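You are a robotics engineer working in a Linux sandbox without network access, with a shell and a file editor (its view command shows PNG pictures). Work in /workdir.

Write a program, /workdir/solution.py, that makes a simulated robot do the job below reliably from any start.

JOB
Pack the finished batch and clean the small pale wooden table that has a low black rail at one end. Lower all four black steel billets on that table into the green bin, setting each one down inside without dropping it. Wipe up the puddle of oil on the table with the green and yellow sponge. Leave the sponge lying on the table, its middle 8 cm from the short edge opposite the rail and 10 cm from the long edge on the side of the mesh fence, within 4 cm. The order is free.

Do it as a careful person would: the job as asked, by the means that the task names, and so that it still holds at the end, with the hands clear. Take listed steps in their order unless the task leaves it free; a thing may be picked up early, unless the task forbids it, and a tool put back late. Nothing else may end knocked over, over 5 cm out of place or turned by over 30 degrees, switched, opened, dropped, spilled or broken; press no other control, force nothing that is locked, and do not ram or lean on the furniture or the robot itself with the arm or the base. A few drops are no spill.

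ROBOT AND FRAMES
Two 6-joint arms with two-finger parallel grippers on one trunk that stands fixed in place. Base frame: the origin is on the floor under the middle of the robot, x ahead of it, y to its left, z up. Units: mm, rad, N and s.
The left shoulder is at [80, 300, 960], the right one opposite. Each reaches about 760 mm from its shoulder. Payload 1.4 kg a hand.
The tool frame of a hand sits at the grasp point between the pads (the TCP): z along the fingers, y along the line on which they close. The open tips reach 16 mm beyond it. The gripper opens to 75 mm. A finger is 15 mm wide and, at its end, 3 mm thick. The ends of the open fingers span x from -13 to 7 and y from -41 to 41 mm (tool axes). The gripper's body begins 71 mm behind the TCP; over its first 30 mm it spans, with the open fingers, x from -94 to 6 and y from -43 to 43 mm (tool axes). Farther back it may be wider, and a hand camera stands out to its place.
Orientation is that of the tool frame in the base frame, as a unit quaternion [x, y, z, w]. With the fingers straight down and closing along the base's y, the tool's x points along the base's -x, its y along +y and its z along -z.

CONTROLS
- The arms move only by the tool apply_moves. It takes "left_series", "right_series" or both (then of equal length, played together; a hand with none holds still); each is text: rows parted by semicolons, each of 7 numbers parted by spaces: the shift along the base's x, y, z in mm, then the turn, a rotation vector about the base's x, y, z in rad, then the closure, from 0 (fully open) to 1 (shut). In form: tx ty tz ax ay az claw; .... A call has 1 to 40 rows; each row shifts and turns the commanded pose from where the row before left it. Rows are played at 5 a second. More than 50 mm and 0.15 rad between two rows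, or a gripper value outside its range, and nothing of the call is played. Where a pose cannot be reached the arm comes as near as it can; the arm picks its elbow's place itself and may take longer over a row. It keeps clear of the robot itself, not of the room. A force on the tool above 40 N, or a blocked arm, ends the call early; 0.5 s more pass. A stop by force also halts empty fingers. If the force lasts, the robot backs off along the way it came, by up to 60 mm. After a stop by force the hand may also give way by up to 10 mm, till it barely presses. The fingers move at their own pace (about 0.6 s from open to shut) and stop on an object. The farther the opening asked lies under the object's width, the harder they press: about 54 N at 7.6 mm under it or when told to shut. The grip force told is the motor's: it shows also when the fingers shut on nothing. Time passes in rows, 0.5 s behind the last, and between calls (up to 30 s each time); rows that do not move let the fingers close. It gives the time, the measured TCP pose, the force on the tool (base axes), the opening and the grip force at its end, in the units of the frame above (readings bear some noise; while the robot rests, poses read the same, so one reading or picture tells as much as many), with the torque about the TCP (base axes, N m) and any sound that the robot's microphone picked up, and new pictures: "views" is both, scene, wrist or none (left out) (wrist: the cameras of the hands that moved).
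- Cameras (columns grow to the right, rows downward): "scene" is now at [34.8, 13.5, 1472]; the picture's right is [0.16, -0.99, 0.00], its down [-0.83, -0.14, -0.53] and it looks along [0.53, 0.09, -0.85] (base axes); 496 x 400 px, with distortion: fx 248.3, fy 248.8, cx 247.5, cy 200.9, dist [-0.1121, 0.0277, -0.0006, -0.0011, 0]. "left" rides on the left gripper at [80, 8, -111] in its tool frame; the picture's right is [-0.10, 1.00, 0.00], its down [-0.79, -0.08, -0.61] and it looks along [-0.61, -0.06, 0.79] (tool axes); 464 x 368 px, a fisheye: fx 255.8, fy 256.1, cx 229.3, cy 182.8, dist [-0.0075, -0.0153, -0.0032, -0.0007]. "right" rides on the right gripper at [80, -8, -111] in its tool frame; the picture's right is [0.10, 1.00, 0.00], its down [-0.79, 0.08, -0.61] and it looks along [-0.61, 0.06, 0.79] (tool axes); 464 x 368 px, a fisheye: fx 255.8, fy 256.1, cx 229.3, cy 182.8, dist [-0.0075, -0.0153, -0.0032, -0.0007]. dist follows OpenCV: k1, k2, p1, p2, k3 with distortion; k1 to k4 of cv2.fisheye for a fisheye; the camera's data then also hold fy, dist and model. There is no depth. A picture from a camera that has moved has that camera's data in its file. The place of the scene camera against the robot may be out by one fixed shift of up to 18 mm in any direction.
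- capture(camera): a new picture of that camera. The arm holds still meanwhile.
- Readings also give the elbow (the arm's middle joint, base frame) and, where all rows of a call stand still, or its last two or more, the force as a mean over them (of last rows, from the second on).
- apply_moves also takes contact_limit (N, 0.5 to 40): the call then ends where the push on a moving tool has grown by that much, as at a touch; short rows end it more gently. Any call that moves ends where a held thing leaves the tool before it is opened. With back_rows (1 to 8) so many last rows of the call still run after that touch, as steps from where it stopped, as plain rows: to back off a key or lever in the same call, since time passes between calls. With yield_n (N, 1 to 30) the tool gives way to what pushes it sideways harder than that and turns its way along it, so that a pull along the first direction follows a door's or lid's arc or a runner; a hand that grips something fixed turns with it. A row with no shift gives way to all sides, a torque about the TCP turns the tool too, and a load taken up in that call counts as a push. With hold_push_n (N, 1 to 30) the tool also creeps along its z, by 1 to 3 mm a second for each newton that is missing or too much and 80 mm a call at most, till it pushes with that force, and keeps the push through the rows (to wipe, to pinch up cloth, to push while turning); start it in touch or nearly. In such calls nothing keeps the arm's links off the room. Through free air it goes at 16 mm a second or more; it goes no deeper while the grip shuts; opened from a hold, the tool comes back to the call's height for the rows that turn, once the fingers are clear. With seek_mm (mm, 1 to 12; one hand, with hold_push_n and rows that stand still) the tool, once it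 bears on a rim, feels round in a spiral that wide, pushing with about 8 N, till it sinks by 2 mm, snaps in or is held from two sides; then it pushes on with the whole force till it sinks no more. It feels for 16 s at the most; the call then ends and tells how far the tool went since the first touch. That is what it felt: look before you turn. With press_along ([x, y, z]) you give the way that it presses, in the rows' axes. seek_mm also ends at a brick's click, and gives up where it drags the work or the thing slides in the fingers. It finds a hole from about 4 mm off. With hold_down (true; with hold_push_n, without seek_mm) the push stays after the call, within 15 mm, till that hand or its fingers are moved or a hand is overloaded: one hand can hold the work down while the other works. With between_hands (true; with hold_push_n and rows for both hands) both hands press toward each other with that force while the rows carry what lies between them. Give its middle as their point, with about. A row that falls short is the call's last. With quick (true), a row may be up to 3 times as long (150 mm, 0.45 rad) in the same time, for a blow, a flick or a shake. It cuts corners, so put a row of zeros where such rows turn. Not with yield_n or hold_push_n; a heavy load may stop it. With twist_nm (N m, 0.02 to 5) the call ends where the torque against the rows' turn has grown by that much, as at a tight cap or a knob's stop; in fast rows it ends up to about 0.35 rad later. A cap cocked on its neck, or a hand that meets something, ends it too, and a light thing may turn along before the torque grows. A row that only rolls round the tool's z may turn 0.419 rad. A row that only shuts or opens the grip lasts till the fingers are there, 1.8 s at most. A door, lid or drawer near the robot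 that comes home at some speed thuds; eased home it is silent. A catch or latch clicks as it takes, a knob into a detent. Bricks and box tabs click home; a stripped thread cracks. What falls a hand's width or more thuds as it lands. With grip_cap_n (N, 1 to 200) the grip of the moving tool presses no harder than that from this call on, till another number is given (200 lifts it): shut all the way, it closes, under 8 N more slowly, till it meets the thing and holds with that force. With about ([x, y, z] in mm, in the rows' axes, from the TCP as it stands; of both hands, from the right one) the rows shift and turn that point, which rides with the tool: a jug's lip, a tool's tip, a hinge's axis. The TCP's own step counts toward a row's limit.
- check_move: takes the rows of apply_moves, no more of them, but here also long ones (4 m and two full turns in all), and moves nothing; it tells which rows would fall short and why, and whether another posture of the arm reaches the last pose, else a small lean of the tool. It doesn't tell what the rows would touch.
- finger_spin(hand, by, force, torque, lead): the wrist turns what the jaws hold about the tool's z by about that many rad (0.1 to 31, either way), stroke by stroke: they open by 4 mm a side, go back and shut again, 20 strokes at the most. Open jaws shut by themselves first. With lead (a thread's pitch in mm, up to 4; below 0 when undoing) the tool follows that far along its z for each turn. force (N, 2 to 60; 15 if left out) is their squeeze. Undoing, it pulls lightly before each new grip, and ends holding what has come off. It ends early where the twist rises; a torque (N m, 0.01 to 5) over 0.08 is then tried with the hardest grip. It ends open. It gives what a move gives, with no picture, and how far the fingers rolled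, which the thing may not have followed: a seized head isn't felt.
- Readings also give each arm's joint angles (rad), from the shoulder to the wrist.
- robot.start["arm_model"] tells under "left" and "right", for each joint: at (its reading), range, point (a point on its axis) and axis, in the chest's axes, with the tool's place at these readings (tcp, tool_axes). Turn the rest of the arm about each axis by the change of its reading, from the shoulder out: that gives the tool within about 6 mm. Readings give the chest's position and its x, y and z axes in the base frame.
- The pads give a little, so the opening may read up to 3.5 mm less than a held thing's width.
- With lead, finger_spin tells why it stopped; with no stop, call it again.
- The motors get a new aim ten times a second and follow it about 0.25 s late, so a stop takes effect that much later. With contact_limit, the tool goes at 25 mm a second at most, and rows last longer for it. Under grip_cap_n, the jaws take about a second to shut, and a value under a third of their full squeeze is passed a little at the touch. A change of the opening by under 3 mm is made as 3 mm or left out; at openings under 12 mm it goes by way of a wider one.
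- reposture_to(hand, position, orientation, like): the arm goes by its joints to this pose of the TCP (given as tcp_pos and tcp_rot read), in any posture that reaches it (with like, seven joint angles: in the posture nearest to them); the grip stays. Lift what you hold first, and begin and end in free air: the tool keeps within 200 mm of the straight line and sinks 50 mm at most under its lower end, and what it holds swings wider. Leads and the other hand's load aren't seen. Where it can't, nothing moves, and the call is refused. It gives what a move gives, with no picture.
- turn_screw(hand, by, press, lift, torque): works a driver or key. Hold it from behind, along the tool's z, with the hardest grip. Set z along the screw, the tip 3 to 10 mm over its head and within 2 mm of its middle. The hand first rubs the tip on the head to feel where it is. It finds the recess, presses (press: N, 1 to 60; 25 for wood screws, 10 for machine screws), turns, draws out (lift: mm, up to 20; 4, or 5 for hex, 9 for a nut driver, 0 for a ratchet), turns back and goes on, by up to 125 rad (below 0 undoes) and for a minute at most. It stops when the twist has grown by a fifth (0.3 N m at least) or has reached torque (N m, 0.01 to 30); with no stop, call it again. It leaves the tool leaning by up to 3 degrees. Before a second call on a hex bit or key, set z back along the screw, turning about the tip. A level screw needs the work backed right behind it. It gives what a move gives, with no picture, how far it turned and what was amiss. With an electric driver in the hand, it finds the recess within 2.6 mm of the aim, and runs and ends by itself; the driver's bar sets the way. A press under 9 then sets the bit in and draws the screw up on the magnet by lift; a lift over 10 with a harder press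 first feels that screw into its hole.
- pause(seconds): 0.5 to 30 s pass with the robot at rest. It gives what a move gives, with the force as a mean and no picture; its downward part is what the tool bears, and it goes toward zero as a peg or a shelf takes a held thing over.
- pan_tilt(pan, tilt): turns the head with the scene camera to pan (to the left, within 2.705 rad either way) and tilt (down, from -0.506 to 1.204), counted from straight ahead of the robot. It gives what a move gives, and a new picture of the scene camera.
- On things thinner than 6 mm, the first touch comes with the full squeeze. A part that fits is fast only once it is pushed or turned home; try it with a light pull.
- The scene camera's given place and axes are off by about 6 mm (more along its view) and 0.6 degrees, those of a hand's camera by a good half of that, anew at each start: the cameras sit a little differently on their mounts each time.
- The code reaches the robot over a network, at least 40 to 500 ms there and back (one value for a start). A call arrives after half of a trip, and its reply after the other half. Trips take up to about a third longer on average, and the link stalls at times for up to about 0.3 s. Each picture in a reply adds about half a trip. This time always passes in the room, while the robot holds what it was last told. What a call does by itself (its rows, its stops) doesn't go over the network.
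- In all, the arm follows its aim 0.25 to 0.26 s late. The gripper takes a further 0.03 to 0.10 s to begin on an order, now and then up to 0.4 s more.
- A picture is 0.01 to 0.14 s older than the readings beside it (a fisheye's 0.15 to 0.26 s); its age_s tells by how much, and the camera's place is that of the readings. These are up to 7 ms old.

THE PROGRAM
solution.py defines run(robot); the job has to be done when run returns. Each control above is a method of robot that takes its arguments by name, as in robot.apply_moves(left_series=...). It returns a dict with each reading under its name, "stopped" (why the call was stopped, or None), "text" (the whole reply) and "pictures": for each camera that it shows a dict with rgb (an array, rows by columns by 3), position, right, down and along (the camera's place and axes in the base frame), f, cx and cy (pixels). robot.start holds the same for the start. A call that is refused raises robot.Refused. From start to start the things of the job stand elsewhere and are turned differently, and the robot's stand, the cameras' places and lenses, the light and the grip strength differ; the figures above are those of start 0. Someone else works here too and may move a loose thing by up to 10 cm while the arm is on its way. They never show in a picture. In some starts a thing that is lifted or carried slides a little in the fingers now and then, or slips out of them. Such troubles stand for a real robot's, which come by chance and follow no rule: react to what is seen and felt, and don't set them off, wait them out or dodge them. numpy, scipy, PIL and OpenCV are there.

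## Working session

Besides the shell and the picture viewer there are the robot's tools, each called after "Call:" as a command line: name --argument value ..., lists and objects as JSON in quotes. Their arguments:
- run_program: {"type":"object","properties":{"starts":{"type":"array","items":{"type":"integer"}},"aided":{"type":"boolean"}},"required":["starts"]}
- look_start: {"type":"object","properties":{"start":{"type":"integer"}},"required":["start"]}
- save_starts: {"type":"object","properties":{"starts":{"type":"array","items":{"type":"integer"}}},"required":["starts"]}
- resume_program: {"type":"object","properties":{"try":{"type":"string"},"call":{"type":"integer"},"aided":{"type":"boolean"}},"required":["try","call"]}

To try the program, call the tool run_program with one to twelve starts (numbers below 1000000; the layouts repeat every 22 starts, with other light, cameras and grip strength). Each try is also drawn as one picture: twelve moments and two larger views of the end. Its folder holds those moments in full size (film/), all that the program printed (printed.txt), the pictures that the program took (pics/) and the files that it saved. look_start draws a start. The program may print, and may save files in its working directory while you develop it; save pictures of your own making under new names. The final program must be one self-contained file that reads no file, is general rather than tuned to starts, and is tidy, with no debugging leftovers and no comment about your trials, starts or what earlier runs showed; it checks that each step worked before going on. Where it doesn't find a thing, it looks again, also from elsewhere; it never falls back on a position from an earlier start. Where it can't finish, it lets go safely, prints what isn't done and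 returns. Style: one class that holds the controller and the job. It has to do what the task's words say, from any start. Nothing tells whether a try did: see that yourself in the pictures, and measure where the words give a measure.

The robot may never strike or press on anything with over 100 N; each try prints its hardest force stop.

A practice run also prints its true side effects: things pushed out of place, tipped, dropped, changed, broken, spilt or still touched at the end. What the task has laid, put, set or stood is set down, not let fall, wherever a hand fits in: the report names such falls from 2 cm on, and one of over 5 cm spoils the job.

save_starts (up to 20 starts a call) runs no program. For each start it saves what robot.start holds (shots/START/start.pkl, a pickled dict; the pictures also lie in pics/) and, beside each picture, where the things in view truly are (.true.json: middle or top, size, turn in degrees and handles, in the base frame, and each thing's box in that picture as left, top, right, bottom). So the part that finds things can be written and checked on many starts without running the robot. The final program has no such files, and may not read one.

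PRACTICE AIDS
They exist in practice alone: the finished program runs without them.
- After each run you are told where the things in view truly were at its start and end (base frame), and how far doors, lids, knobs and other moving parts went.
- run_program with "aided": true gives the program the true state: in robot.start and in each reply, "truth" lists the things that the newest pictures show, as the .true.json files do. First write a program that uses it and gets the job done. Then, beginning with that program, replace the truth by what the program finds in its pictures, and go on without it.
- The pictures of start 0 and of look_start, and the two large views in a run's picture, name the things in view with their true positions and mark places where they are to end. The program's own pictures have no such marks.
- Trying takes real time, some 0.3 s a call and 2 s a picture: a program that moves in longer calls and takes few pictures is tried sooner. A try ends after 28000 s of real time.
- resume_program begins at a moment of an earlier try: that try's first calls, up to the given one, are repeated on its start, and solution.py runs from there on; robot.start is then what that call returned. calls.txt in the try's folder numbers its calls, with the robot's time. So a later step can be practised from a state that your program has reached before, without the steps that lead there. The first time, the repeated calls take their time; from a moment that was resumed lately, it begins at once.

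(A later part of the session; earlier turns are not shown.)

```bash
cd /workdir && cat src/a_geometry.py src/c_arm.py
```

```text
from collections import Counter
from copy import copy
from itertools import combinations, product
from types import SimpleNamespace as Record

import cv2
import numpy as np
from scipy.linalg import block_diag
from scipy.spatial import ConvexHull
from scipy.spatial.transform import Rotation

# Sizes in mm.  The table's frame: origin at the corner of its top that lies opposite the rail
# and on the fence's side, x toward the rail, y away from the fence, z up.  A thing's frame:
# origin in the middle of its foot, x along its length (the bin's toward its low wall).
TABLE = np.array([475.0, 348.5])
TABLE_HEIGHT = 720.0
BIN_INSIDE, BIN_FLOOR, BIN_RIM = np.array([109.0, 67.0]), 4.0, 124.6
SIZES = {"billet": np.array([98.0, 32.2, 32.6]), "sponge": np.array([94.4, 64.0, 30.5])}
SPONGE_GOAL = np.array([80.0, 100.0])
SPOTS = np.stack(np.meshgrid(*(np.arange(8, size - 6, 2.0) for size in TABLE), 0, indexing="ij"), -1)[:, :, 0]
FULL_OPENING = 75.0
PAD_MIDDLE = (-2.0, 0.0, 7.0)
GRIP_POINT = {"billet": (4.0, 0.0, 20.0), "sponge": (0.0, 0.0, 20.0)}
WEIGHT = {"billet": 7.7, "sponge": 0.0}
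SPREAD = {"billet": 54.0, "sponge": FULL_OPENING}
SQUEEZE = {"billet": 0.0, "sponge": 38.0}
GRIPPED = {"billet": 32.5, "sponge": 39.0}
RELEASE = {"billet": 45.0, "sponge": FULL_OPENING}
PITCHES = np.radians(np.arange(0, 49, 4))
BERTH = np.array([53.0, 28.5])
ENOUGH_ROOM, PICK_RESERVE = 0.5, 2.0
ELBOW, EASY_POSTURE = 2, np.array([0.0, 0.6, 1.4, 0.9, 1.57, 0.0])
# An arm's bias: what its six joints read too little (rad), then a shift of the whole arm.
BIAS_DOUBT = np.diag(np.square([0.03] * 6 + [12.0] * 3))
# How far (rad) friction makes each joint trail its command, and the joints' stiffness (N mm / rad).
FRICTION = np.array([0.003, 0.010, 0.006, 0.004, 0.004, 0.004])
STIFFNESS = np.array([80e3, 80e3, 80e3, 10e3, 10e3, 10e3])
# The plane of the base frame behind which the robot lets no part of a hand go at table height.
TRUNK_FRONT = 170.0
NOTHING, PALE, DARK, GREEN, YELLOW, SHEEN = range(6)
# How far (pixels) outlines are sought in each round of a fit.
NARROW, MEDIUM, WIDE = (6, 4, 3, 3), (16, 10, 6, 4, 3, 3), (40, 25, 14, 8, 4, 3, 3)
STEADY = np.zeros((6, 6))
SCENE_DOUBT = np.diag(np.square([15, 15, 15, 0.02, 0.02, 0.05]))
TRAVEL_HEIGHT = 185.0
VIEWPOINT = (70.0, 174.0)
COUNTS = {"bin": 1, "sponge": 1, "billet": 4}
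WIPING_PUSH, WIPING_ROUNDS = 6.0, 3
PATIENCE = 6


# ---------------------------------------------------------------- frames and solids

def frame(place=(0, 0, 0), turn=(0, 0, 0)):
    """A 4 x 4 pose from a place and a rotation vector or matrix."""
    pose = np.eye(4)
    turn = np.array(turn, float)
    pose[:3, :3] = turn if turn.ndim == 2 else Rotation.from_rotvec(turn).as_matrix()
    pose[:3, 3] = place
    return pose


def flat(x, y, yaw, z=0.0):
    return frame((x, y, z), (0, 0, yaw))


def raised(pose, lift):
    return frame((0, 0, lift)) @ pose


def yaw_of(pose):
    return np.arctan2(pose[1, 0], pose[0, 0])


def carry(pose, points):
    return np.asarray(points, float) @ pose[:3, :3].T + pose[:3, 3]


def inverse(pose):
    return frame(-pose[:3, :3].T @ pose[:3, 3], pose[:3, :3].T)


def gap(start, goal):
    """Shift and rotation vector, in the outer frame, that take one pose to another."""
    turn = Rotation.from_matrix(goal[:3, :3] @ start[:3, :3].T).as_rotvec()
    return np.r_[goal[:3, 3] - start[:3, 3], turn]


def apart(start, goal):
    """How far two poses are apart in mm, a turn counting as at 80 mm from its axis."""
    way = gap(start, goal)
    return max(np.linalg.norm(way[:3]), 80 * np.linalg.norm(way[3:]))


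def nudged(pose, step):
    """The opposite of gap."""
    return frame(pose[:3, 3] + step[:3], Rotation.from_rotvec(step[3:]).as_matrix() @ pose[:3, :3])


def unit(vectors):
    return vectors / (np.linalg.norm(vectors, axis=-1, keepdims=True) + 1e-12)


def solid(corners, colour, spacing=4.0):
    """A convex solid: its faces, and points along its edges with the two faces that meet there."""
    corners = np.array(corners, float)
    faces = np.unique(ConvexHull(corners).equations.round(5), axis=0)
    on_face = abs(corners @ faces[:, :3].T + faces[:, 3]) < 0.05
    rows = []
    for a, b in combinations(range(len(faces)), 2):
        ends = corners[on_face[:, a] & on_face[:, b]]
        if len(ends) == 2:
            count = max(1, round(np.linalg.norm(ends[1] - ends[0]) / spacing))
            step = (ends[1] - ends[0]) / count
            rows += [(ends[0] + (k + 0.5) * step, step, faces[a, :3], faces[b, :3])
                     for k in range(count)]
    return Record(corners=corners, faces=faces, edges=np.array(rows), colour=colour)


def box(xs, ys, zs, colour):
    return solid(list(product(xs, ys, zs)), colour)


def rounded(half_a, half_b, radius):
    """The outline of a rectangle with rounded corners."""
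    return [(sa * (half_a - radius + radius * np.cos(t)), sb * (half_b - radius + radius * np.sin(t)))
            for sa, sb, t in product((-1, 1), (-1, 1), np.radians([11, 45, 79]))]


def bin_solids():
    x, y = BIN_INSIDE
    parts = [box((-x, x), (-y, y), (BIN_FLOOR - 0.1, BIN_FLOOR), SHEEN)]
    walls = [[(-113.4, 70.3, 0), (-x, 70.3, 0), (-114.6, 75, BIN_RIM), (-x, 75, BIN_RIM)],
             [(x, 70.3, 0), (112.3, 70.3, 0), (113, 70.3, 68.4), (117, 70.3, 68.4)]]
    parts += [solid([(a, side * b, c) for a, b, c in wall for side in (-1, 1)], GREEN) for wall in walls]
    flank = [*product((-113.4, 112.3), (y, 70.3), [0]), *product((-114.6, 117), (71, 75), [BIN_RIM])]
    flange = [*product((110.7, 114.2), (62.4, 71.7), [60]), *product((113, 116.5), (64.7, 74), [BIN_RIM])]
    return parts + [solid(np.multiply(part, (1, side, 1)), GREEN)
                    for part in (flank, flange) for side in (-1, 1)]


def finger_solids(opening):
    """The two fingers in the tool's frame, from sections (z, back, front, thickness)."""
    sections = [(15, -3.2, 5.5, 3), (10.9, -9.3, 5.6, 3.7), (-10.7, -24.8, 6.1, 6.9), (-60, -95, 7.1, 26.1)]
    return [solid([(x, side * (opening / 2 + y), z) for z, back, front, thickness in part
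                   for x in (back, front) for y in (0, thickness)], DARK, 2.5)
            for side in (-1, 1) for part in (sections[:3], sections[2:])]


SHAPES = {
    "table": [box((0, TABLE[0]), (0, TABLE[1]), (-0.5, 0), PALE),
              box((TABLE[0], TABLE[0] + 12), (0, TABLE[1]), (-0.5, 20), DARK)],
    "bin": bin_solids(),
    "billet": [solid([(end, k * a, 16.5 + k * b) for a, b in rounded(16.05, 16.05, 5.7)
                      for end, k in ((-49.3, 0.61), (-37.6, 1), (46.9, 1))], DARK)],
    "sponge": [solid([(a, b, z) for a, b in rounded(47.2, 32, 7.5) for z in heights], colour)
               for heights, colour in (((1.5, 25), YELLOW), ((25, 30.5), GREEN))],
    "fingers": finger_solids(FULL_OPENING),
}
# The rest of a hand in the tool's frame: body, motor, wrist, the camera's stalk, the camera.
HAND = [box((-94, 7), (-43, 43), (-101, -60), DARK), box((-74, -14), (-30, 30), (-170, -101), DARK),
        box((-90, 5), (-45, 45), (-240, -170), DARK), box((-14, 70), (-15, 15), (-127, -118), DARK),
        solid([(x, y, z) for x, z in ((100, -122), (84, -102), (64, -118), (80, -138)) for y in (-22, 22)], DARK)]


def thing(kind, pose, doubt=(8.0, 8.0, 0.1), free=(0, 1, 5), held=False):
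    """A thing with its pose, the three ways in which that may be off, and their covariance."""
    return Record(kind=kind, solids=SHAPES[kind], pose=pose, free=list(free), held=held,
                  doubt=np.diag(np.square(doubt)), shown=0.0, seen=0.0)


def displace(item, step):
    """Moves a thing by a step in its three free ways."""
    twist = np.zeros(6)
    twist[item.free] = step
    item.pose = item.pose @ frame(twist[:3], twist[3:])


def cast(things, origin, rays):
    """Where rays first meet the things: distance, number of the thing (or -1) and colour."""
    depth = np.full(len(rays), np.inf)
    owner = np.full(len(rays), -1)
    colour = np.full(len(rays), NOTHING)
    for number, item in enumerate(things):
        start, way = carry(inverse(item.pose), origin), rays @ item.pose[:3, :3]
        for part in item.solids:
            slope = way @ part.faces[:, :3].T + 1e-12
            reach = -(part.faces[:, :3] @ start + part.faces[:, 3]) / slope
            enter = np.where(slope < 0, reach, -np.inf).max(1)
            hit = (enter < np.where(slope > 0, reach, np.inf).min(1)) & (enter > 0) & (enter < depth)
            depth[hit], owner[hit], colour[hit] = enter[hit], number, part.colour
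    return depth, owner, colour



# ---------------------------------------------------------------- arms

def make_arm(name, start):
    """An arm's joints, its camera's mount and what is known of their errors."""
    model = start["arm_model"][name]
    chest = frame(start["chest position"], np.transpose(start["chest axes"]))
    joints = np.flatnonzero(np.any(model["axis"], axis=1))
    zero, limits, points, axes = (np.array(model[key], float)[joints] for key in ("at", "range", "point", "axis"))
    limits += (0.08, -0.08)
    limits[ELBOW, 0] = 0.55
    tool_axes = Rotation.from_matrix(np.transpose(model["tool_axes"])).as_matrix()
    tcp = frame(start[name + "_tcp_pos"], Rotation.from_quat(start[name + "_tcp_rot"]).as_matrix())
    return Record(name=name, side=1 if name == "left" else -1, joints=joints, zero=zero, limits=limits, points=carry(chest, points),
                  axes=unit(axes) @ chest[:3, :3].T, tool=chest @ frame(model["tcp"], tool_axes),
                  mount=inverse(tcp) @ camera_pose(start["pictures"][name]), mount_doubt=25 * np.eye(3),
                  bias=np.zeros(9), doubt=BIAS_DOUBT.copy(), last_look=zero, white=None, lag=np.zeros(6),
                  opening=FULL_OPENING, bearing=0.0, load=None, grip=None)


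def forward(arm, angles):
    """The tool's poses in the base frame, and their Jacobians, for rows of joint angles."""
    poses = np.tile(np.eye(4), (len(angles), 1, 1))
    axes, points = [], []
    for axis, point, change in zip(arm.axes, arm.points, (angles - arm.zero).T):
        axes.append(poses[:, :3, :3] @ axis)
        points.append(poses[:, :3, :3] @ point + poses[:, :3, 3])
        poses[:, :3, :3] = poses[:, :3, :3] @ Rotation.from_rotvec(change[:, None] * axis).as_matrix()
        poses[:, :3, 3] = points[-1] - poses[:, :3, :3] @ point
    poses = poses @ arm.tool
    shifts = np.cross(axes, poses[:, :3, 3] - np.array(points))
    return poses, np.concatenate([shifts, axes], -1).transpose(1, 2, 0)


def backward(arm, goals):
    """Joint angles that come nearest to these poses in the base frame, and what is missing (mm)."""
    lever = np.array([1, 1, 1, 150, 150, 150.0])
    angles = np.tile(EASY_POSTURE, (len(goals), 1))
    for _ in range(30):
        poses, jacobians = forward(arm, angles)
        turns = Rotation.from_matrix(goals[:, :3, :3] @ poses[:, :3, :3].transpose(0, 2, 1)).as_rotvec()
        miss = np.c_[goals[:, :3, 3] - poses[:, :3, 3], turns] * lever
        jacobians = jacobians * lever[:, None]
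        for _ in range(2):
            across = jacobians.transpose(0, 2, 1)
            step = np.linalg.solve(across @ jacobians + 30 * np.eye(6), across @ miss[..., None])[..., 0]
            stuck = np.where(step < 0, angles <= arm.limits[:, 0], angles >= arm.limits[:, 1])
            jacobians = jacobians * ~stuck[:, None]
        step *= 0.4 / np.maximum(abs(step).max(1, keepdims=True), 0.4)
        angles = np.clip(angles + step, *arm.limits.T)
    return angles, np.linalg.norm(miss, axis=1)


def surface(solids, every):
    """Points spread over the edges of these solids."""
    return np.concatenate([np.r_[part.corners, part.edges[::every, 0]] for part in solids])


def hand_points(opening):
    return np.r_[surface(HAND, 1), surface(finger_solids(opening), 2)]


def clearances(poses, points, things):
    """How far these points, carried by each of the poses, keep from each solid of the things."""
    points = np.c_[points, np.ones(len(points))].T.astype(np.float32)
    rooms = [np.full(len(poses), 100.0)]
    for item in things:
        local = (inverse(item.pose) @ np.array(poses)).astype(np.float32) @ points
        rooms += [(part.faces.astype(np.float32) @ local).max(1).min(1)
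                  for part in item.solids if part.colour not in (PALE, SHEEN)]
    return np.array(rooms)


def tightest(rooms):
    """A smooth minimum down the rows, so that the best choice keeps evenly clear of everything."""
    return -1.5 * np.log(np.exp(-np.clip(rooms, -100, 100) / 1.5).sum(0))


def grips_on(kind):
    """The poses in the tool's frame in which a thing may be held by its middle: each pitch, from either end."""
    tools = [flat(0, 0, yaw) @ frame(GRIP_POINT[kind], (0, np.pi - pitch, 0))
             for yaw in (0, np.pi) for pitch in PITCHES]
    return np.array([frame(PAD_MIDDLE) @ inverse(tool) for tool in tools])


def tipped(pose, lean, tilt):
    """A billet's pose on level ground, rocked about its length and its width till it stands on an edge."""
    middle = frame((0, 0, SIZES["billet"][2] / 2))
    rocked = pose @ middle @ frame(turn=(lean, 0, 0)) @ frame(turn=(0, tilt, 0)) @ inverse(middle)
    return raised(rocked, pose[2, 3] - carry(rocked, SHAPES["billet"][0].corners)[:, 2].min())


def block_points(kind):
    """Points round and along the lower half of a thing."""
    x, y, z = SIZES[kind] / 2
    return surface([box((-x, x), span, (0, z), DARK) for span in ((-y, 0), (0, y))], 1)


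def viewpoint(x, y):
    return frame((x, y, TRAVEL_HEIGHT + 20), (0, np.pi - 0.1, 0))


def over_table(poses, margin):
    return (abs(np.asarray(poses)[..., :2, 3] - TABLE / 2) < TABLE / 2 - margin).all(-1)


def line(start, goal, shares):
    return [nudged(start, gap(start, goal) * share) for share in shares]


def round_over(oil, yaw):
    """The sponge's poses at the four corners of a round that wipes across these points, widthwise."""
    own = carry(flat(0, 0, -yaw), oil)[:, :2]
    middle, half = (own.max(0) + own.min(0)) / 2, np.ptp(own, axis=0) / 2
    reach = max(2, half[0] + 15 - SIZES["sponge"][0] / 2), max(40, half[1] + 20)
    return [flat(0, 0, yaw) @ flat(*(middle + np.multiply(reach, signs)), 0)
            for signs in ((-1, -1), (-1, 1), (1, 1), (1, -1))]
```

```bash
cd /workdir && cat src/d_job.py
```

```text
# ---------------------------------------------------------------- the controller and the job

class PackAndClean:
    """Keeps a model of the table and of both hands in the table's frame, and works from it.

    A step that does not turn out as planned raises a RuntimeError; the hand is then freed,
    the table is looked over anew and the work goes on from what is seen."""

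    def __init__(self, robot):
        self.robot = robot
        self.reading = robot.start
        self.arms = [make_arm(name, robot.start) for name in ("left", "right")]
        self.working = list(self.arms)
        self.stand = frame((0, 0, -TABLE_HEIGHT))
        self.head = None
        self.things = []
        self.oil = np.zeros(SPOTS.shape[:2], bool)
        self.oil_found = False

    # ------------------------------------------------------------ moving

    def angles(self, arm):
        return np.array(self.reading[arm.name + "_joint angles"])[arm.joints]

    def tcp(self, arm):
        """Where the tool truly is, as far as is known."""
        poses, _ = forward(arm, self.angles(arm)[None] + arm.bias[:6])
        return frame(arm.bias[6:]) @ self.stand @ poses[0]

    def postures(self, arm, goals):
        """The joint readings that put the tool truly at these poses, and what is missing (mm)."""
        biased = copy(arm)
        biased.zero = arm.zero - arm.bias[:6]
        return backward(biased, inverse(frame(arm.bias[6:]) @ self.stand) @ np.array(goals))

    def holding(self, arm):
        return self.reading[arm.name + "_opening"] > 12 and self.reading[arm.name + "_grasp_force"] > 2.5

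    def play(self, arm, steps):
        """Plays steps (shift and turn in the base frame) to their end, and checks that the load stays."""
        closure = 1 - arm.opening / FULL_OPENING
        rows = [" ".join(f"{value:.4f}" for value in (*step, closure)) for step in steps]
        for first in range(0, len(rows), 40):
            self.reading = self.robot.apply_moves(**{arm.name + "_series": ";".join(rows[first:first + 40])})
            trouble = "out of reach" if "out of reach" in self.reading["text"] else self.reading["stopped"]
            if arm.load and self.holding(arm):
                arm.load.pose = self.tcp(arm) @ arm.grip
            elif arm.load:
                trouble, arm.load, arm.bearing = f"the {arm.load.kind} slipped out", None, 0.0
            if trouble:
                arm.lag = np.zeros(6)
                raise RuntimeError(f"{arm.name} hand: {trouble}")

    def go(self, arm, *goals, pace=30.0, bearing=None):
        """Moves the tool along straight lines, by at most pace mm a row.

        Each joint is led by its friction and by what it gives under the weight that the hand bears;
        bearing (N, below zero to press down) changes that weight from now on."""
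        path = [self.tcp(arm)]
        for goal in goals:
            way = gap(path[-1], goal)
            count = int(1.6 * max(np.linalg.norm(way[:3]) / pace, np.linalg.norm(way[3:]) / 0.12)) + 1
            count = max(count, 5)
            path += line(path[-1], goal, (1 - np.cos(np.pi * np.arange(1, count + 1) / count)) / 2)
        angles = np.r_[[self.angles(arm)], self.postures(arm, path[1:])[0]]
        weights = np.interp(range(len(path)), (0, 4), (arm.bearing, arm.bearing if bearing is None else bearing))
        arm.bearing = weights[-1]
        friction = FRICTION * (1 + abs(arm.bearing) / 20)
        lags = [arm.lag]
        for change in np.diff(angles, axis=0):
            lags.append(np.clip(lags[-1] + 5 * change, -friction, friction))
        give = forward(arm, angles)[1][:, 2] * weights[:, None] / STIFFNESS
        poses, _ = forward(arm, angles + lags + give)
        steps = []
        for step in map(gap, poses, poses[1:]):
            parts = int(max(np.linalg.norm(step[:3]) / 48, np.linalg.norm(step[3:]) / 0.14)) + 1
            steps += [step / parts] * parts
        self.play(arm, steps + [np.zeros(6)])
        arm.lag = np.clip(lags[-1] + 0.5 * (angles[-1] - self.angles(arm)), -friction, friction)

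    def settle(self, arm, goal):
        """Takes out what the soft joints left over."""
        for _ in range(2):
            if apart(self.tcp(arm), goal) > 3:
                self.go(arm, goal, pace=5)

    def lower(self, arm, goal):
        """Goes straight down to a goal, after lining up above it."""
        above = raised(goal, self.tcp(arm)[2, 3] - goal[2, 3])
        if apart(self.tcp(arm), above) > 3:
            self.go(arm, raised(above, -4), pace=5)
        for _ in range(2):
            self.go(arm, goal, pace=10)
            if self.tcp(arm)[2, 3] < goal[2, 3] + 7:
                return
        raise RuntimeError(f"{arm.name} hand: it met something on its way down")

    def lift(self, arm):
        """Rises clear of the ground with whatever the hand holds, and takes a look."""
        self.go(arm, raised(self.tcp(arm), 45), pace=10, bearing=WEIGHT[arm.load.kind] if arm.load else 0.0)
        self.look(arm)

    def travel(self, arm, goal):
        """Goes across to the goal: low where the way is clear, else above everything on the table."""
        here = self.tcp(arm)
        ends = [raised(pose, max(here[2, 3], goal[2, 3]) - pose[2, 3]) for pose in (here, goal)]
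        way = np.array(line(*ends, np.linspace(0, 1, 20)))
        points = hand_points(FULL_OPENING)
        if arm.load:
            points = np.r_[points, carry(arm.grip, block_points(arm.load.kind))]
        unwinding = np.linalg.norm(gap(here, goal)[3:]) > 1.9
        if unwinding or not over_table(way, 0).all() or clearances(way, points, self.things).min() < 8:
            ends = [raised(pose, max(0, TRAVEL_HEIGHT - pose[2, 3])) for pose in ends]
        first, last = ([end] if end[2, 3] > pose[2, 3] + 8 else [] for end, pose in zip(ends, (here, goal)))
        between = [viewpoint(*VIEWPOINT)] if unwinding else []
        self.go(arm, *first, *between, *last, goal, pace=30 if arm.load else 42)

    def set_opening(self, arm, opening):
        arm.opening = min(opening, FULL_OPENING)
        self.play(arm, np.zeros((4, 6)))
        return self.reading[arm.name + "_opening"]

    def park(self, but=None):
        """Takes the hands out of the way, beside the table."""
        for arm in [arm for arm in self.working if arm is not but]:
            middle = carry(inverse(self.stand), (*TABLE / 2, 0))[1] if self.things else 0
            aside = max(320, arm.side * middle + 360 * bool(self.things))
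            self.travel(arm, self.stand @ frame((320, arm.side * aside, TABLE_HEIGHT + 220), (0, np.pi, 0)))
            self.working = [other for other in self.working if other is not arm]

    # ------------------------------------------------------------ seeing

    def known(self, kind):
        return [item for item in self.things if item.kind == kind]

    def besides(self, *items):
        return [other for other in self.things if not any(other is item for item in items)]

    def lacking(self, kind):
        held = [arm for arm in self.arms if arm.load and arm.load.kind == kind]
        return COUNTS[kind] - len(self.known(kind) + held)

    def packed(self, item):
        return item.kind == "billet" and any(lies_in(item.pose, container) for container in self.known("bin"))

    def update_things(self, view, camera_doubt, held=()):
        """Fits camera and things to a view, and looks anew for those that are not where they were."""
        for item in self.things[1:]:
            item.doubt = item.doubt + np.diag(np.square([0.7, 0.7, 0.007]))
        things = self.things + list(held)
        fit = best_alignment(view, things, camera_doubt)
        for item, fitted in sorted(zip(self.things[1:], fit.things[1:]), key=lambda pair: pair[1].seen):
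            if not in_doubt(fitted, 0.8):
                continue
            rival = discover(fit.view, item.kind, [other for other in fit.things if other is not fitted])
            if rival and rival.seen > fitted.seen + 0.15:
                self.relocate(item, rival.pose)
                fit = best_alignment(view, things, camera_doubt)
        if fit.seen < 0.35:
            raise RuntimeError("the picture does not show what was expected")
        for item, fitted in zip(things, fit.things):
            vars(item).update(vars(fitted))
        self.things[1:] = [item for item in self.things[1:]
                           if not in_doubt(item, 0.3) or item.kind == "bin" or self.packed(item)]
        for kind in COUNTS:
            while self.lacking(kind) and (item := discover(fit.view, kind, self.things)):
                self.things.append(item)
        return fit

    def relocate(self, item, pose):
        """Puts a thing where it was found anew, with what is packed in it."""
        if item.kind == "sponge" and pose[:3, 0] @ item.pose[:3, 0] < 0:
            pose = pose @ flat(0, 0, np.pi)
        riders = [other for other in self.things if item.kind == "bin" and self.packed(other)]
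        shift = pose @ inverse(item.pose)
        for moved in riders + [item]:
            vars(moved).update(vars(thing(moved.kind, shift @ moved.pose)))

    def update_oil(self, view):
        if not self.lacking("bin") and not self.lacking("sponge"):
            oily, shown = find_oil(view, self.things)
            self.oil[shown] = oily[shown]
            self.oil_found |= self.oil.any()

    def find_the_table(self):
        """Turns the head till it sees the table with the bin, and finds where the robot stands against it."""
        self.park()
        for pan, tilt in ((0, 1.0), (0, 0.8), (0.5, 0.9), (-0.5, 0.9)):
            self.reading = self.robot.pan_tilt(pan=pan, tilt=tilt)
            picture = self.reading["pictures"]["scene"]
            view = make_view(picture, camera_pose(picture))
            sort_colours(view, table_white(view, []))
            view.pose = inverse(find_table(view)) @ view.pose
            self.things = [thing("table", np.eye(4), (0, 0, 0))]
            sort_colours(view, table_white(view, self.things))
            for _ in range(2):
                if self.tried(self.update_things, view, SCENE_DOUBT):
                    view = best_alignment(view, self.things, SCENE_DOUBT).view
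            if self.known("bin") and self.things[0].seen > 0.6:
                stand = view.pose @ inverse(camera_pose(picture))
                middle = np.r_[TABLE / 2, 0]
                self.stand = frame(middle, (0, 0, yaw_of(stand))) @ frame(-carry(inverse(stand), middle))
                self.head = view.pose
                self.update_oil(view)
                return
        self.things = []
        raise RuntimeError("the table with the green bin was not found")

    def survey(self):
        """Looks over the whole table with the head's camera, the hands out of the way."""
        self.park()
        view = make_view(self.robot.capture(camera="scene")["pictures"]["scene"], self.head)
        sort_colours(view, table_white(view, self.things))
        self.update_oil(self.update_things(view, SCENE_DOUBT).view)

    def look(self, arm):
        """Takes a picture with a hand's camera; corrects the things, the grip and the arm's bias."""
        picture = self.robot.capture(camera=arm.name)["pictures"][arm.name]
        opening = self.reading[arm.name + "_opening"]
        tcp = self.tcp(arm)
        view = make_view(picture, tcp @ arm.mount)
        margin = 5 + int(2 * np.sqrt(arm.mount_doubt.max()))
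        bare = view.clear * (1 - cover(view, [([box((-100, 8), (-70, 70), (-140, -52), DARK)], tcp)], margin))
        view.clear = bare * (1 - cover(view, [(finger_solids(opening), tcp)], margin))
        held = []
        if arm.load and arm.load.kind == "billet":
            held = [thing("billet", tcp @ arm.grip, (1, 1, 0.015), (0, 2, 4), held=True)]
        elif arm.load:
            view.clear *= 1 - cover(view, [(arm.load.solids, tcp @ arm.grip)], 2 * margin)
        if arm.white is None:
            arm.white = table_white(view, self.things)
        sort_colours(view, arm.white)

        angles = self.angles(arm)
        drift = np.r_[0.004 + 0.02 * abs(angles - arm.last_look), 1, 1, 1]
        arm.doubt, arm.last_look = arm.doubt + np.diag(drift ** 2), angles
        jacobian = forward(arm, angles[None] + arm.bias[:6])[1][0]
        shifts, turns = self.stand[:3, :3] @ jacobian.reshape(2, 3, 6)
        shifts = shifts + np.cross(turns.T, view.pose[:3, 3] - tcp[:3, 3]).T
        effect = np.block([[shifts, np.eye(3)], [turns, np.zeros((3, 3))]])
        expected = effect @ arm.doubt @ effect.T
        fit = self.update_things(view, expected, held)
        if arm.mount_doubt.max() > 0.4 and opening > FULL_OPENING - 2:
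            self.calibrate(arm, fit.view, bare)
        gain = arm.doubt @ effect.T @ np.linalg.inv(expected)
        arm.bias = arm.bias + gain @ gap(tcp @ arm.mount, fit.view.pose)
        arm.doubt = arm.doubt - gain @ (expected - fit.camera_doubt) @ gain.T
        if held and in_doubt(held[0], 0.75):
            self.play(arm, np.zeros((1, 6)))
            self.refit_grip(arm, fit.view, held[0])
        if arm.load:
            arm.load.pose = self.tcp(arm) @ arm.grip
        return fit.view

    def refit_grip(self, arm, view, held):
        """Finds where the held billet has slid to in the fingers."""
        loose = thing(held.kind, held.pose, (6, 6, 0.15), held.free, held=True)
        loose = best_alignment(view, self.things + [loose], STEADY).things[-1]
        if loose.seen > max(0.75, held.seen + 0.25) and loose.shown > 0.7 * held.shown:
            arm.grip = arm.mount @ inverse(view.pose) @ loose.pose

    def calibrate(self, arm, view, clear):
        """Finds the camera's place on the hand from the outlines of the open fingers."""
        view = copy(view)
        view.clear = clear
        fingers = thing("fingers", view.pose @ inverse(arm.mount), free=(0, 1, 2))
        fingers.doubt = arm.mount_doubt
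        fingers = best_alignment(view, self.things + [fingers], STEADY).things[-1]
        if fingers.seen > 0.7:
            arm.mount, arm.mount_doubt = inverse(fingers.pose) @ view.pose, fingers.doubt

    def overview(self, arm, x, y):
        """Looks down on the table from this place, or from as near to it as the arm reaches."""
        self.park(but=arm)
        self.working = [arm]
        poses = [viewpoint(at, y) for at in np.linspace(x, VIEWPOINT[0], 8)]
        arm.opening = FULL_OPENING
        self.travel(arm, poses[(self.postures(arm, poses)[1] < 0.5).argmax()])
        view = self.look(arm)
        if not self.oil_found:
            self.update_oil(view)

    def search(self):
        """Looks from several places with both hands, which also shows how each arm is off."""
        for arm in reversed(self.arms):
            self.overview(arm, *VIEWPOINT)
            self.overview(arm, 120, VIEWPOINT[1] + 70 * arm.side)
            if any(map(self.lacking, COUNTS)) or not self.oil_found:
                self.overview(arm, 220, VIEWPOINT[1] + 90 * arm.side)
```

```bash
cd /workdir && cat src/e_plan.py src/f_work.py
```

```text
    # ------------------------------------------------------------ planning

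    def ease(self, arm, places, grips, opening, things):
        """The room (mm) that the hand has with a thing at each place in each grip.

        It counts the things around, the robot's trunk and the end of the arm's reach."""
        poses = (np.array(places)[:, None] @ np.linalg.inv(grips)).reshape(-1, 4, 4)
        lifted = poses.copy()
        lifted[:, 2, 3] = BIN_RIM
        angles, missing = self.postures(arm, np.r_[poses, lifted])
        ease = (40 * (angles[:, ELBOW] - 0.58) - 5 * missing).reshape(2, -1).min(0)
        rows = np.flatnonzero(ease > -1)
        if len(rows):
            points = hand_points(opening)
            as_read = forward(arm, angles[rows])[0]
            trunk = (as_read[:, 0, :3] @ points.T).min(1) + as_read[:, 0, 3] - TRUNK_FRONT
            ease[rows] = tightest(np.r_[clearances(poses[rows], points, things), [ease[rows], trunk]])
        return np.minimum(ease, 15).reshape(len(places), len(grips))

    def picking(self, item, grips):
        """The ease of taking a thing where it lies, for each arm and grip."""
        return np.array([self.ease(arm, [item.pose], grips, SPREAD[item.kind], self.besides(item))[0]
                         for arm in self.arms])

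    def berths(self):
        """Groups of places for the next billet in the bin, each with what it would rest on; the best first."""
        container = self.known("bin")[0]
        corners = sorted((container.pose @ flat(*(BERTH * signs), 0, BIN_FLOOR) for signs in product((1, -1), (1, -1))),
                         key=lambda pose: -carry(inverse(self.stand), pose[:3, 3])[0])
        for corner in corners:
            yield [(corner @ flat(x, y, 0), 0.4 * np.hypot(x, y)) for x, y in product((0, -4, 4), (0, -3, 3))], ()
        yield [(container.pose @ flat(x, y, 0, BIN_FLOOR), 0)
               for x, y in product(np.linspace(-54, 54, 7), np.linspace(-32, 32, 5))], ()
        for pair in combinations(filter(self.packed, self.things), 2):
            x, y, z = carry(inverse(pair[0].pose), pair[1].pose[:3, 3])
            if abs(x) < 25 and abs(y) < 65 and abs(z) < 10:
                yield [(pair[0].pose @ flat(x / 2 + shift, y / 2, 0, SIZES["billet"][2]), 0)
                       for shift in range(-15, 16, 5)], pair

    def berthing(self, arm, berth, grips, tilts=(0,)):
        """For each grip, the ease of the best place in a group of berths, and that place."""
        group, support = berth
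        things = self.besides(*support)
        container = self.known("bin")[0]
        options = []
        for (pose, cost), room in zip(group, tightest(clearances([pose for pose, _ in group], block_points("billet"), things))):
            inward = np.sign(pose[:3, 1] @ (pose[:3, 3] - container.pose[:3, 3]))
            leans = np.radians((0,) if support else (0, 8, 12, 16)) * inward
            options += [(tipped(pose, lean, tilt) @ flat(0, 0, turn), room, cost + 15 * abs(tilt))
                        for lean, tilt, turn in product(leans, tilts, (0, np.pi)) if room > 1]
        if not options:
            return np.full(len(grips), -np.inf), [None] * len(grips)
        places, rooms, costs = map(np.array, zip(*options))
        ease = self.ease(arm, places, grips, RELEASE["billet"], things)
        ease = tightest(np.array(np.broadcast_arrays(ease, rooms[:, None]))) - costs[:, None]
        return ease.max(0), places[ease.argmax(0)]

    def free_places(self, item, wish):
        """The clear and dry places for a thing on the table that come nearest to a wish, and their costs."""
        xs, ys = (np.arange(at % 35, size, 35) for at, size in zip(wish[:2, 3], TABLE))
        places = np.array([flat(x, y, yaw_of(wish) + turn)
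                           for x, y, turn in product(xs, ys, np.radians(np.arange(0, 360, 45)))])
        wet = np.linalg.norm(places[:, None, :3, 3] - SPOTS[self.oil][::5], axis=2).min(1, initial=np.inf) < 65
        places = places[over_table(places, 50) & ~wet]
        places = places[clearances(places, block_points(item.kind), self.besides(item)).min(0) > 10]
        costs = 0.02 * np.linalg.norm(places[:, :2, 3] - wish[:2, 3], axis=1) + abs(places[:, :3, 0] @ wish[:3, 1])
        best = np.argsort(costs)[:120]
        return places[best], costs[best]

    def laying(self, arm, item, wish, grips):
        """For each grip, the merit of the best free place near a wish, and that place."""
        places, costs = self.free_places(item, wish)
        ease = self.ease(arm, places, grips, RELEASE[item.kind], self.besides(item))
        merit = np.where(ease > ENOUGH_ROOM, 10 + np.minimum(ease, 5) - costs[:, None], -np.inf)
        return merit.max(0), places[merit.argmax(0)]

    def wiping(self, arm, grips):
        """For each grip, the ease of the best round over the largest patch of oil, and that round."""
        _, labels = cv2.connectedComponents(self.oil.astype(np.uint8))
        patch = SPOTS[labels == np.bincount(labels[self.oil]).argmax()]
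        rounds = np.array([round_over(patch, yaw) for yaw in np.radians(np.arange(0, 360, 10))])
        places, things = rounds.reshape(-1, 4, 4), self.besides(*self.known("sponge"))
        room = clearances(places, block_points("sponge"), things).min(0) - 100 * ~over_table(places, 5)
        ease = np.minimum(self.ease(arm, places, grips, GRIPPED["sponge"], things), room[:, None])
        ease = ease.reshape(len(rounds), 4, len(grips)).min(1)
        return ease.max(0), rounds[ease.argmax(0)]

    def plan_billet(self, billets):
        """Arm, billet and grip for the next move, and a place on the table to grip it anew if need be."""
        grips = grips_on("billet")
        picking = np.array([self.picking(item, grips) for item in billets])
        for berth in self.berths():
            placing = np.array([np.tile(self.berthing(arm, berth, grips[:len(PITCHES)])[0], 2) for arm in self.arms])
            if placing.max() < ENOUGH_ROOM:
                continue
            direct = np.minimum(picking - PICK_RESERVE, placing) + 0.01 * picking
            number, hand, grip = np.unravel_index(direct.argmax(), direct.shape)
            if direct.max() > max(ENOUGH_ROOM, placing.max() - 1):
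                return self.arms[hand], billets[number], grips[grip], None
            for number in np.argsort(-direct.max((1, 2))):
                item = billets[number]
                places, costs = self.free_places(item, flat(*item.pose[:2, 3], yaw_of(self.known("bin")[0].pose)))
                there = np.stack([self.ease(arm, places, grips, SPREAD["billet"], self.besides(item))
                                  for arm in self.arms], 1)
                first = np.minimum(there, picking[number])
                then = np.minimum(there - PICK_RESERVE, placing) + 0.01 * there
                staged = np.minimum(first.max((1, 2)) - PICK_RESERVE, then.max((1, 2)))
                best = (staged + 0.2 * there[:, placing > placing.max() - 0.5].max(1) - costs).argmax()
                if staged[best] > max(ENOUGH_ROOM, direct.max() + 0.5):
                    liking = np.minimum(first[best], 7) + 0.01 * first[best] + (then[best].max(1) == then[best].max())[:, None]
                    hand, grip = np.unravel_index(liking.argmax(), liking.shape)
                    return self.arms[hand], item, grips[grip], places[best]
            if direct.max() > ENOUGH_ROOM:
                number, hand, grip = np.unravel_index(direct.argmax(), direct.shape)
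                return self.arms[hand], billets[number], grips[grip], None
        raise RuntimeError("no billet can be brought to a free place in the bin")

    # ------------------------------------------------------------ handling things

    def pick(self, arm, item, grip):
        """Takes a thing in this grip and lifts it clear of the table."""
        planned = item.pose
        if not any(arm is other for other in self.working):
            self.overview(arm, *VIEWPOINT)
        arm.opening = SPREAD[item.kind]
        for height in (100, 35, 0):
            goal = raised(item.pose @ inverse(grip), height)
            (self.travel if height == 100 else self.lower)(arm, goal)
            self.look(arm)
            if in_doubt(item, 0.3) or apart(item.pose, planned) > 12:
                raise RuntimeError(f"the {item.kind} is no longer where it was")
        self.settle(arm, item.pose @ inverse(grip))
        if abs(self.set_opening(arm, SQUEEZE[item.kind]) - GRIPPED[item.kind]) > 4 or not self.holding(arm):
            raise RuntimeError(f"the {item.kind} was not gripped")
        self.things = self.besides(item)
        lying = gap(grip, inverse(self.tcp(arm)) @ item.pose)
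        arm.load, arm.grip = item, nudged(grip, lying * (1, 0, 1, 0, 1, 0))
        self.lift(arm)

    def set_down(self, arm, ground, place, heights, level=0.0):
        """Lowers what the hand holds to a place in the frame of a thing, and lets go once it rests there."""
        def goal(height):
            return raised(ground.pose @ place @ inverse(arm.grip), height)

        planned, grip = ground.pose, arm.grip
        self.travel(arm, goal(heights[0]))
        for height in heights[1:]:
            self.look(arm)
            if in_doubt(ground, 0.4) or apart(ground.pose, planned) > 12:
                raise RuntimeError(f"the {ground.kind} is no longer where it was")
            if apart(arm.grip, grip) > 4:
                raise RuntimeError(f"the {arm.load.kind} has slid in the fingers")
            self.lower(arm, goal(height))
        self.go(arm, goal(-3), pace=5)
        self.go(arm, self.tcp(arm), bearing=-1.0)
        if abs(gap(goal(0), self.tcp(arm))[2]) > 8:
            raise RuntimeError(f"the {arm.load.kind} does not rest where it should")
        self.let_go(arm, level)

    def let_go(self, arm, height):
        item, arm.load = arm.load, None
        self.things.append(thing(item.kind, flat(*item.pose[:2, 3], yaw_of(item.pose), height), (2, 3, 0.03)))
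        self.set_opening(arm, RELEASE[item.kind])
        self.lift(arm)

    def stow(self, arm):
        """Sets the held billet down in the bin."""
        container = self.known("bin")[0]
        for berth in self.berths():
            (ease,), (place,) = self.berthing(arm, berth, arm.grip[None], np.radians((0, -5, 5)))
            if ease > ENOUGH_ROOM:
                level = BIN_FLOOR + SIZES["billet"][2] * bool(berth[1])
                self.set_down(arm, container, inverse(container.pose) @ place, (145, 80, 40, 8), level)
                return
        raise RuntimeError("the billet fits nowhere in this grip")

    def lay_down(self, arm, wish=None):
        """Sets what the hand holds down on the table, where it is wished or else close by."""
        wish = flat(*arm.load.pose[:2, 3], 0) if wish is None else wish
        (merit,), (place,) = self.laying(arm, arm.load, wish, arm.grip[None])
        if merit < 0:
            raise RuntimeError(f"there is no free place for the {arm.load.kind}")
        self.set_down(arm, self.things[0], place, (45, 8))

    def let_down(self, arm):
        """Lowers what the hand holds onto whatever is beneath it, and lets go."""
        if not over_table(arm.load.pose, 35):
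            self.travel(arm, viewpoint(*VIEWPOINT))
        height = np.inf
        while 10 < self.tcp(arm)[2, 3] < height - 4:
            height = self.tcp(arm)[2, 3]
            self.go(arm, raised(self.tcp(arm), -14), pace=5)
        self.let_go(arm, max(0, arm.load.pose[2, 3]))

    def rub(self, arm):
        """Presses the held sponge on the table and takes it round and round across the oil."""
        (ease,), (corners,) = self.wiping(arm, arm.grip[None])
        if ease < ENOUGH_ROOM:
            raise RuntimeError("the oil cannot be reached in this grip")
        corners = list(corners @ inverse(arm.grip))
        self.travel(arm, raised(corners[0], 45))
        self.look(arm)
        self.lower(arm, raised(corners[0], 5))
        self.go(arm, *corners * WIPING_ROUNDS, raised(corners[-1], 70), pace=12, bearing=-WIPING_PUSH)
        arm.bearing = 0.0
        self.look(arm)

    # ------------------------------------------------------------ the job

    def loose_billets(self):
        return [item for item in self.known("billet") if not self.packed(item)]

    def sponge_in_place(self):
        return any(np.linalg.norm(item.pose[:2, 3] - SPONGE_GOAL) < 15 for item in self.known("sponge"))

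    def pack_billet(self):
        arm, item, grip, stage = self.plan_billet(self.loose_billets())
        self.pick(arm, item, grip)
        if stage is None:
            self.stow(arm)
        else:
            self.set_down(arm, self.things[0], stage, (45, 8))

    def use_sponge(self):
        """Takes the sponge, wipes if there is oil and the grip allows it, and lays the sponge in its place."""
        sponge, grips = self.known("sponge")[0], grips_on("sponge")
        wish = flat(*SPONGE_GOAL, yaw_of(sponge.pose))
        ease = np.minimum(self.picking(sponge, grips),
                          [self.laying(arm, sponge, wish, grips)[0] for arm in self.arms])
        wiping = np.minimum(ease, [self.wiping(arm, grips)[0] for arm in self.arms] if self.oil.any() else 0)
        wipes = wiping.max() > ENOUGH_ROOM
        if wipes:
            ease = wiping
        elif self.oil.any():
            wish = flat(*SPONGE_GOAL, 0)
        if ease.max() < ENOUGH_ROOM:
            raise RuntimeError("the sponge cannot be gripped where it lies")
        hand, grip = np.unravel_index(ease.argmax(), ease.shape)
        arm = self.arms[hand]
        self.pick(arm, sponge, grips[grip])
        if wipes:
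            self.rub(arm)
        self.lay_down(arm, wish)
        self.survey()

    def chores(self):
        """The steps that are called for, the most urgent first, each with what is amiss."""
        if not self.things:
            return {self.find_the_table: "the table was not found, so nothing was packed or wiped"}
        unseen = [kind for kind in COUNTS if self.lacking(kind)] + ["oil"] * (not self.oil_found)
        amiss = {}
        if unseen or any(arm.white is None for arm in self.arms):
            amiss[self.search] = "not found: " + ", ".join(unseen or ["the hands' places"])
        if self.loose_billets():
            amiss[self.pack_billet] = f"{len(self.loose_billets())} of the billets still lie outside the bin"
        if self.known("sponge") and (self.oil.any() or not self.sponge_in_place()):
            faults = ["oil is left on the table"] * bool(self.oil.any())
            faults += ["the sponge is not in its place"] * (not self.sponge_in_place())
            amiss[self.use_sponge] = " and ".join(faults)
        if self.working:
            amiss[self.survey] = "the hands are not clear of the table"
        return amiss

    def tried(self, step, *arguments):
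        """Whether a step went through."""
        try:
            step(*arguments)
        except (RuntimeError, self.robot.Refused) as setback:
            print(f"Setback: {setback}.")
            return False
        return True

    def recover(self):
        """Frees the hand in the best way that works, and looks at how things stand."""
        for arm in self.working:
            stows = [self.stow] * 2 if arm.load and arm.load.kind == "billet" else []
            for way in stows + [self.lay_down] * 2 + [self.let_down] * 2:
                if arm.load and self.tcp(arm)[2, 3] < TRAVEL_HEIGHT - 45:
                    self.tried(self.lift, arm)
                if arm.load:
                    self.tried(way, arm)
            if not arm.load:
                arm.bearing = 0.0
                self.tried(self.set_opening, arm, self.reading[arm.name + "_opening"] + 12)
        if self.things:
            self.tried(self.survey)

    def work(self):
        """Does what is called for till nothing is left, or till a step has been tried often enough in vain."""
        attempts = Counter()
        while True:
            progress = sum(map(self.packed, self.things))
            step = next((step for step in self.chores() if attempts[step, progress] < PATIENCE), None)
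            if step is None:
                break
            attempts[step, progress] += 1
            if not self.tried(step):
                self.recover()
        self.tried(self.park)
        for fault in self.chores().values():
            print(f"Not done: {fault}.")
```

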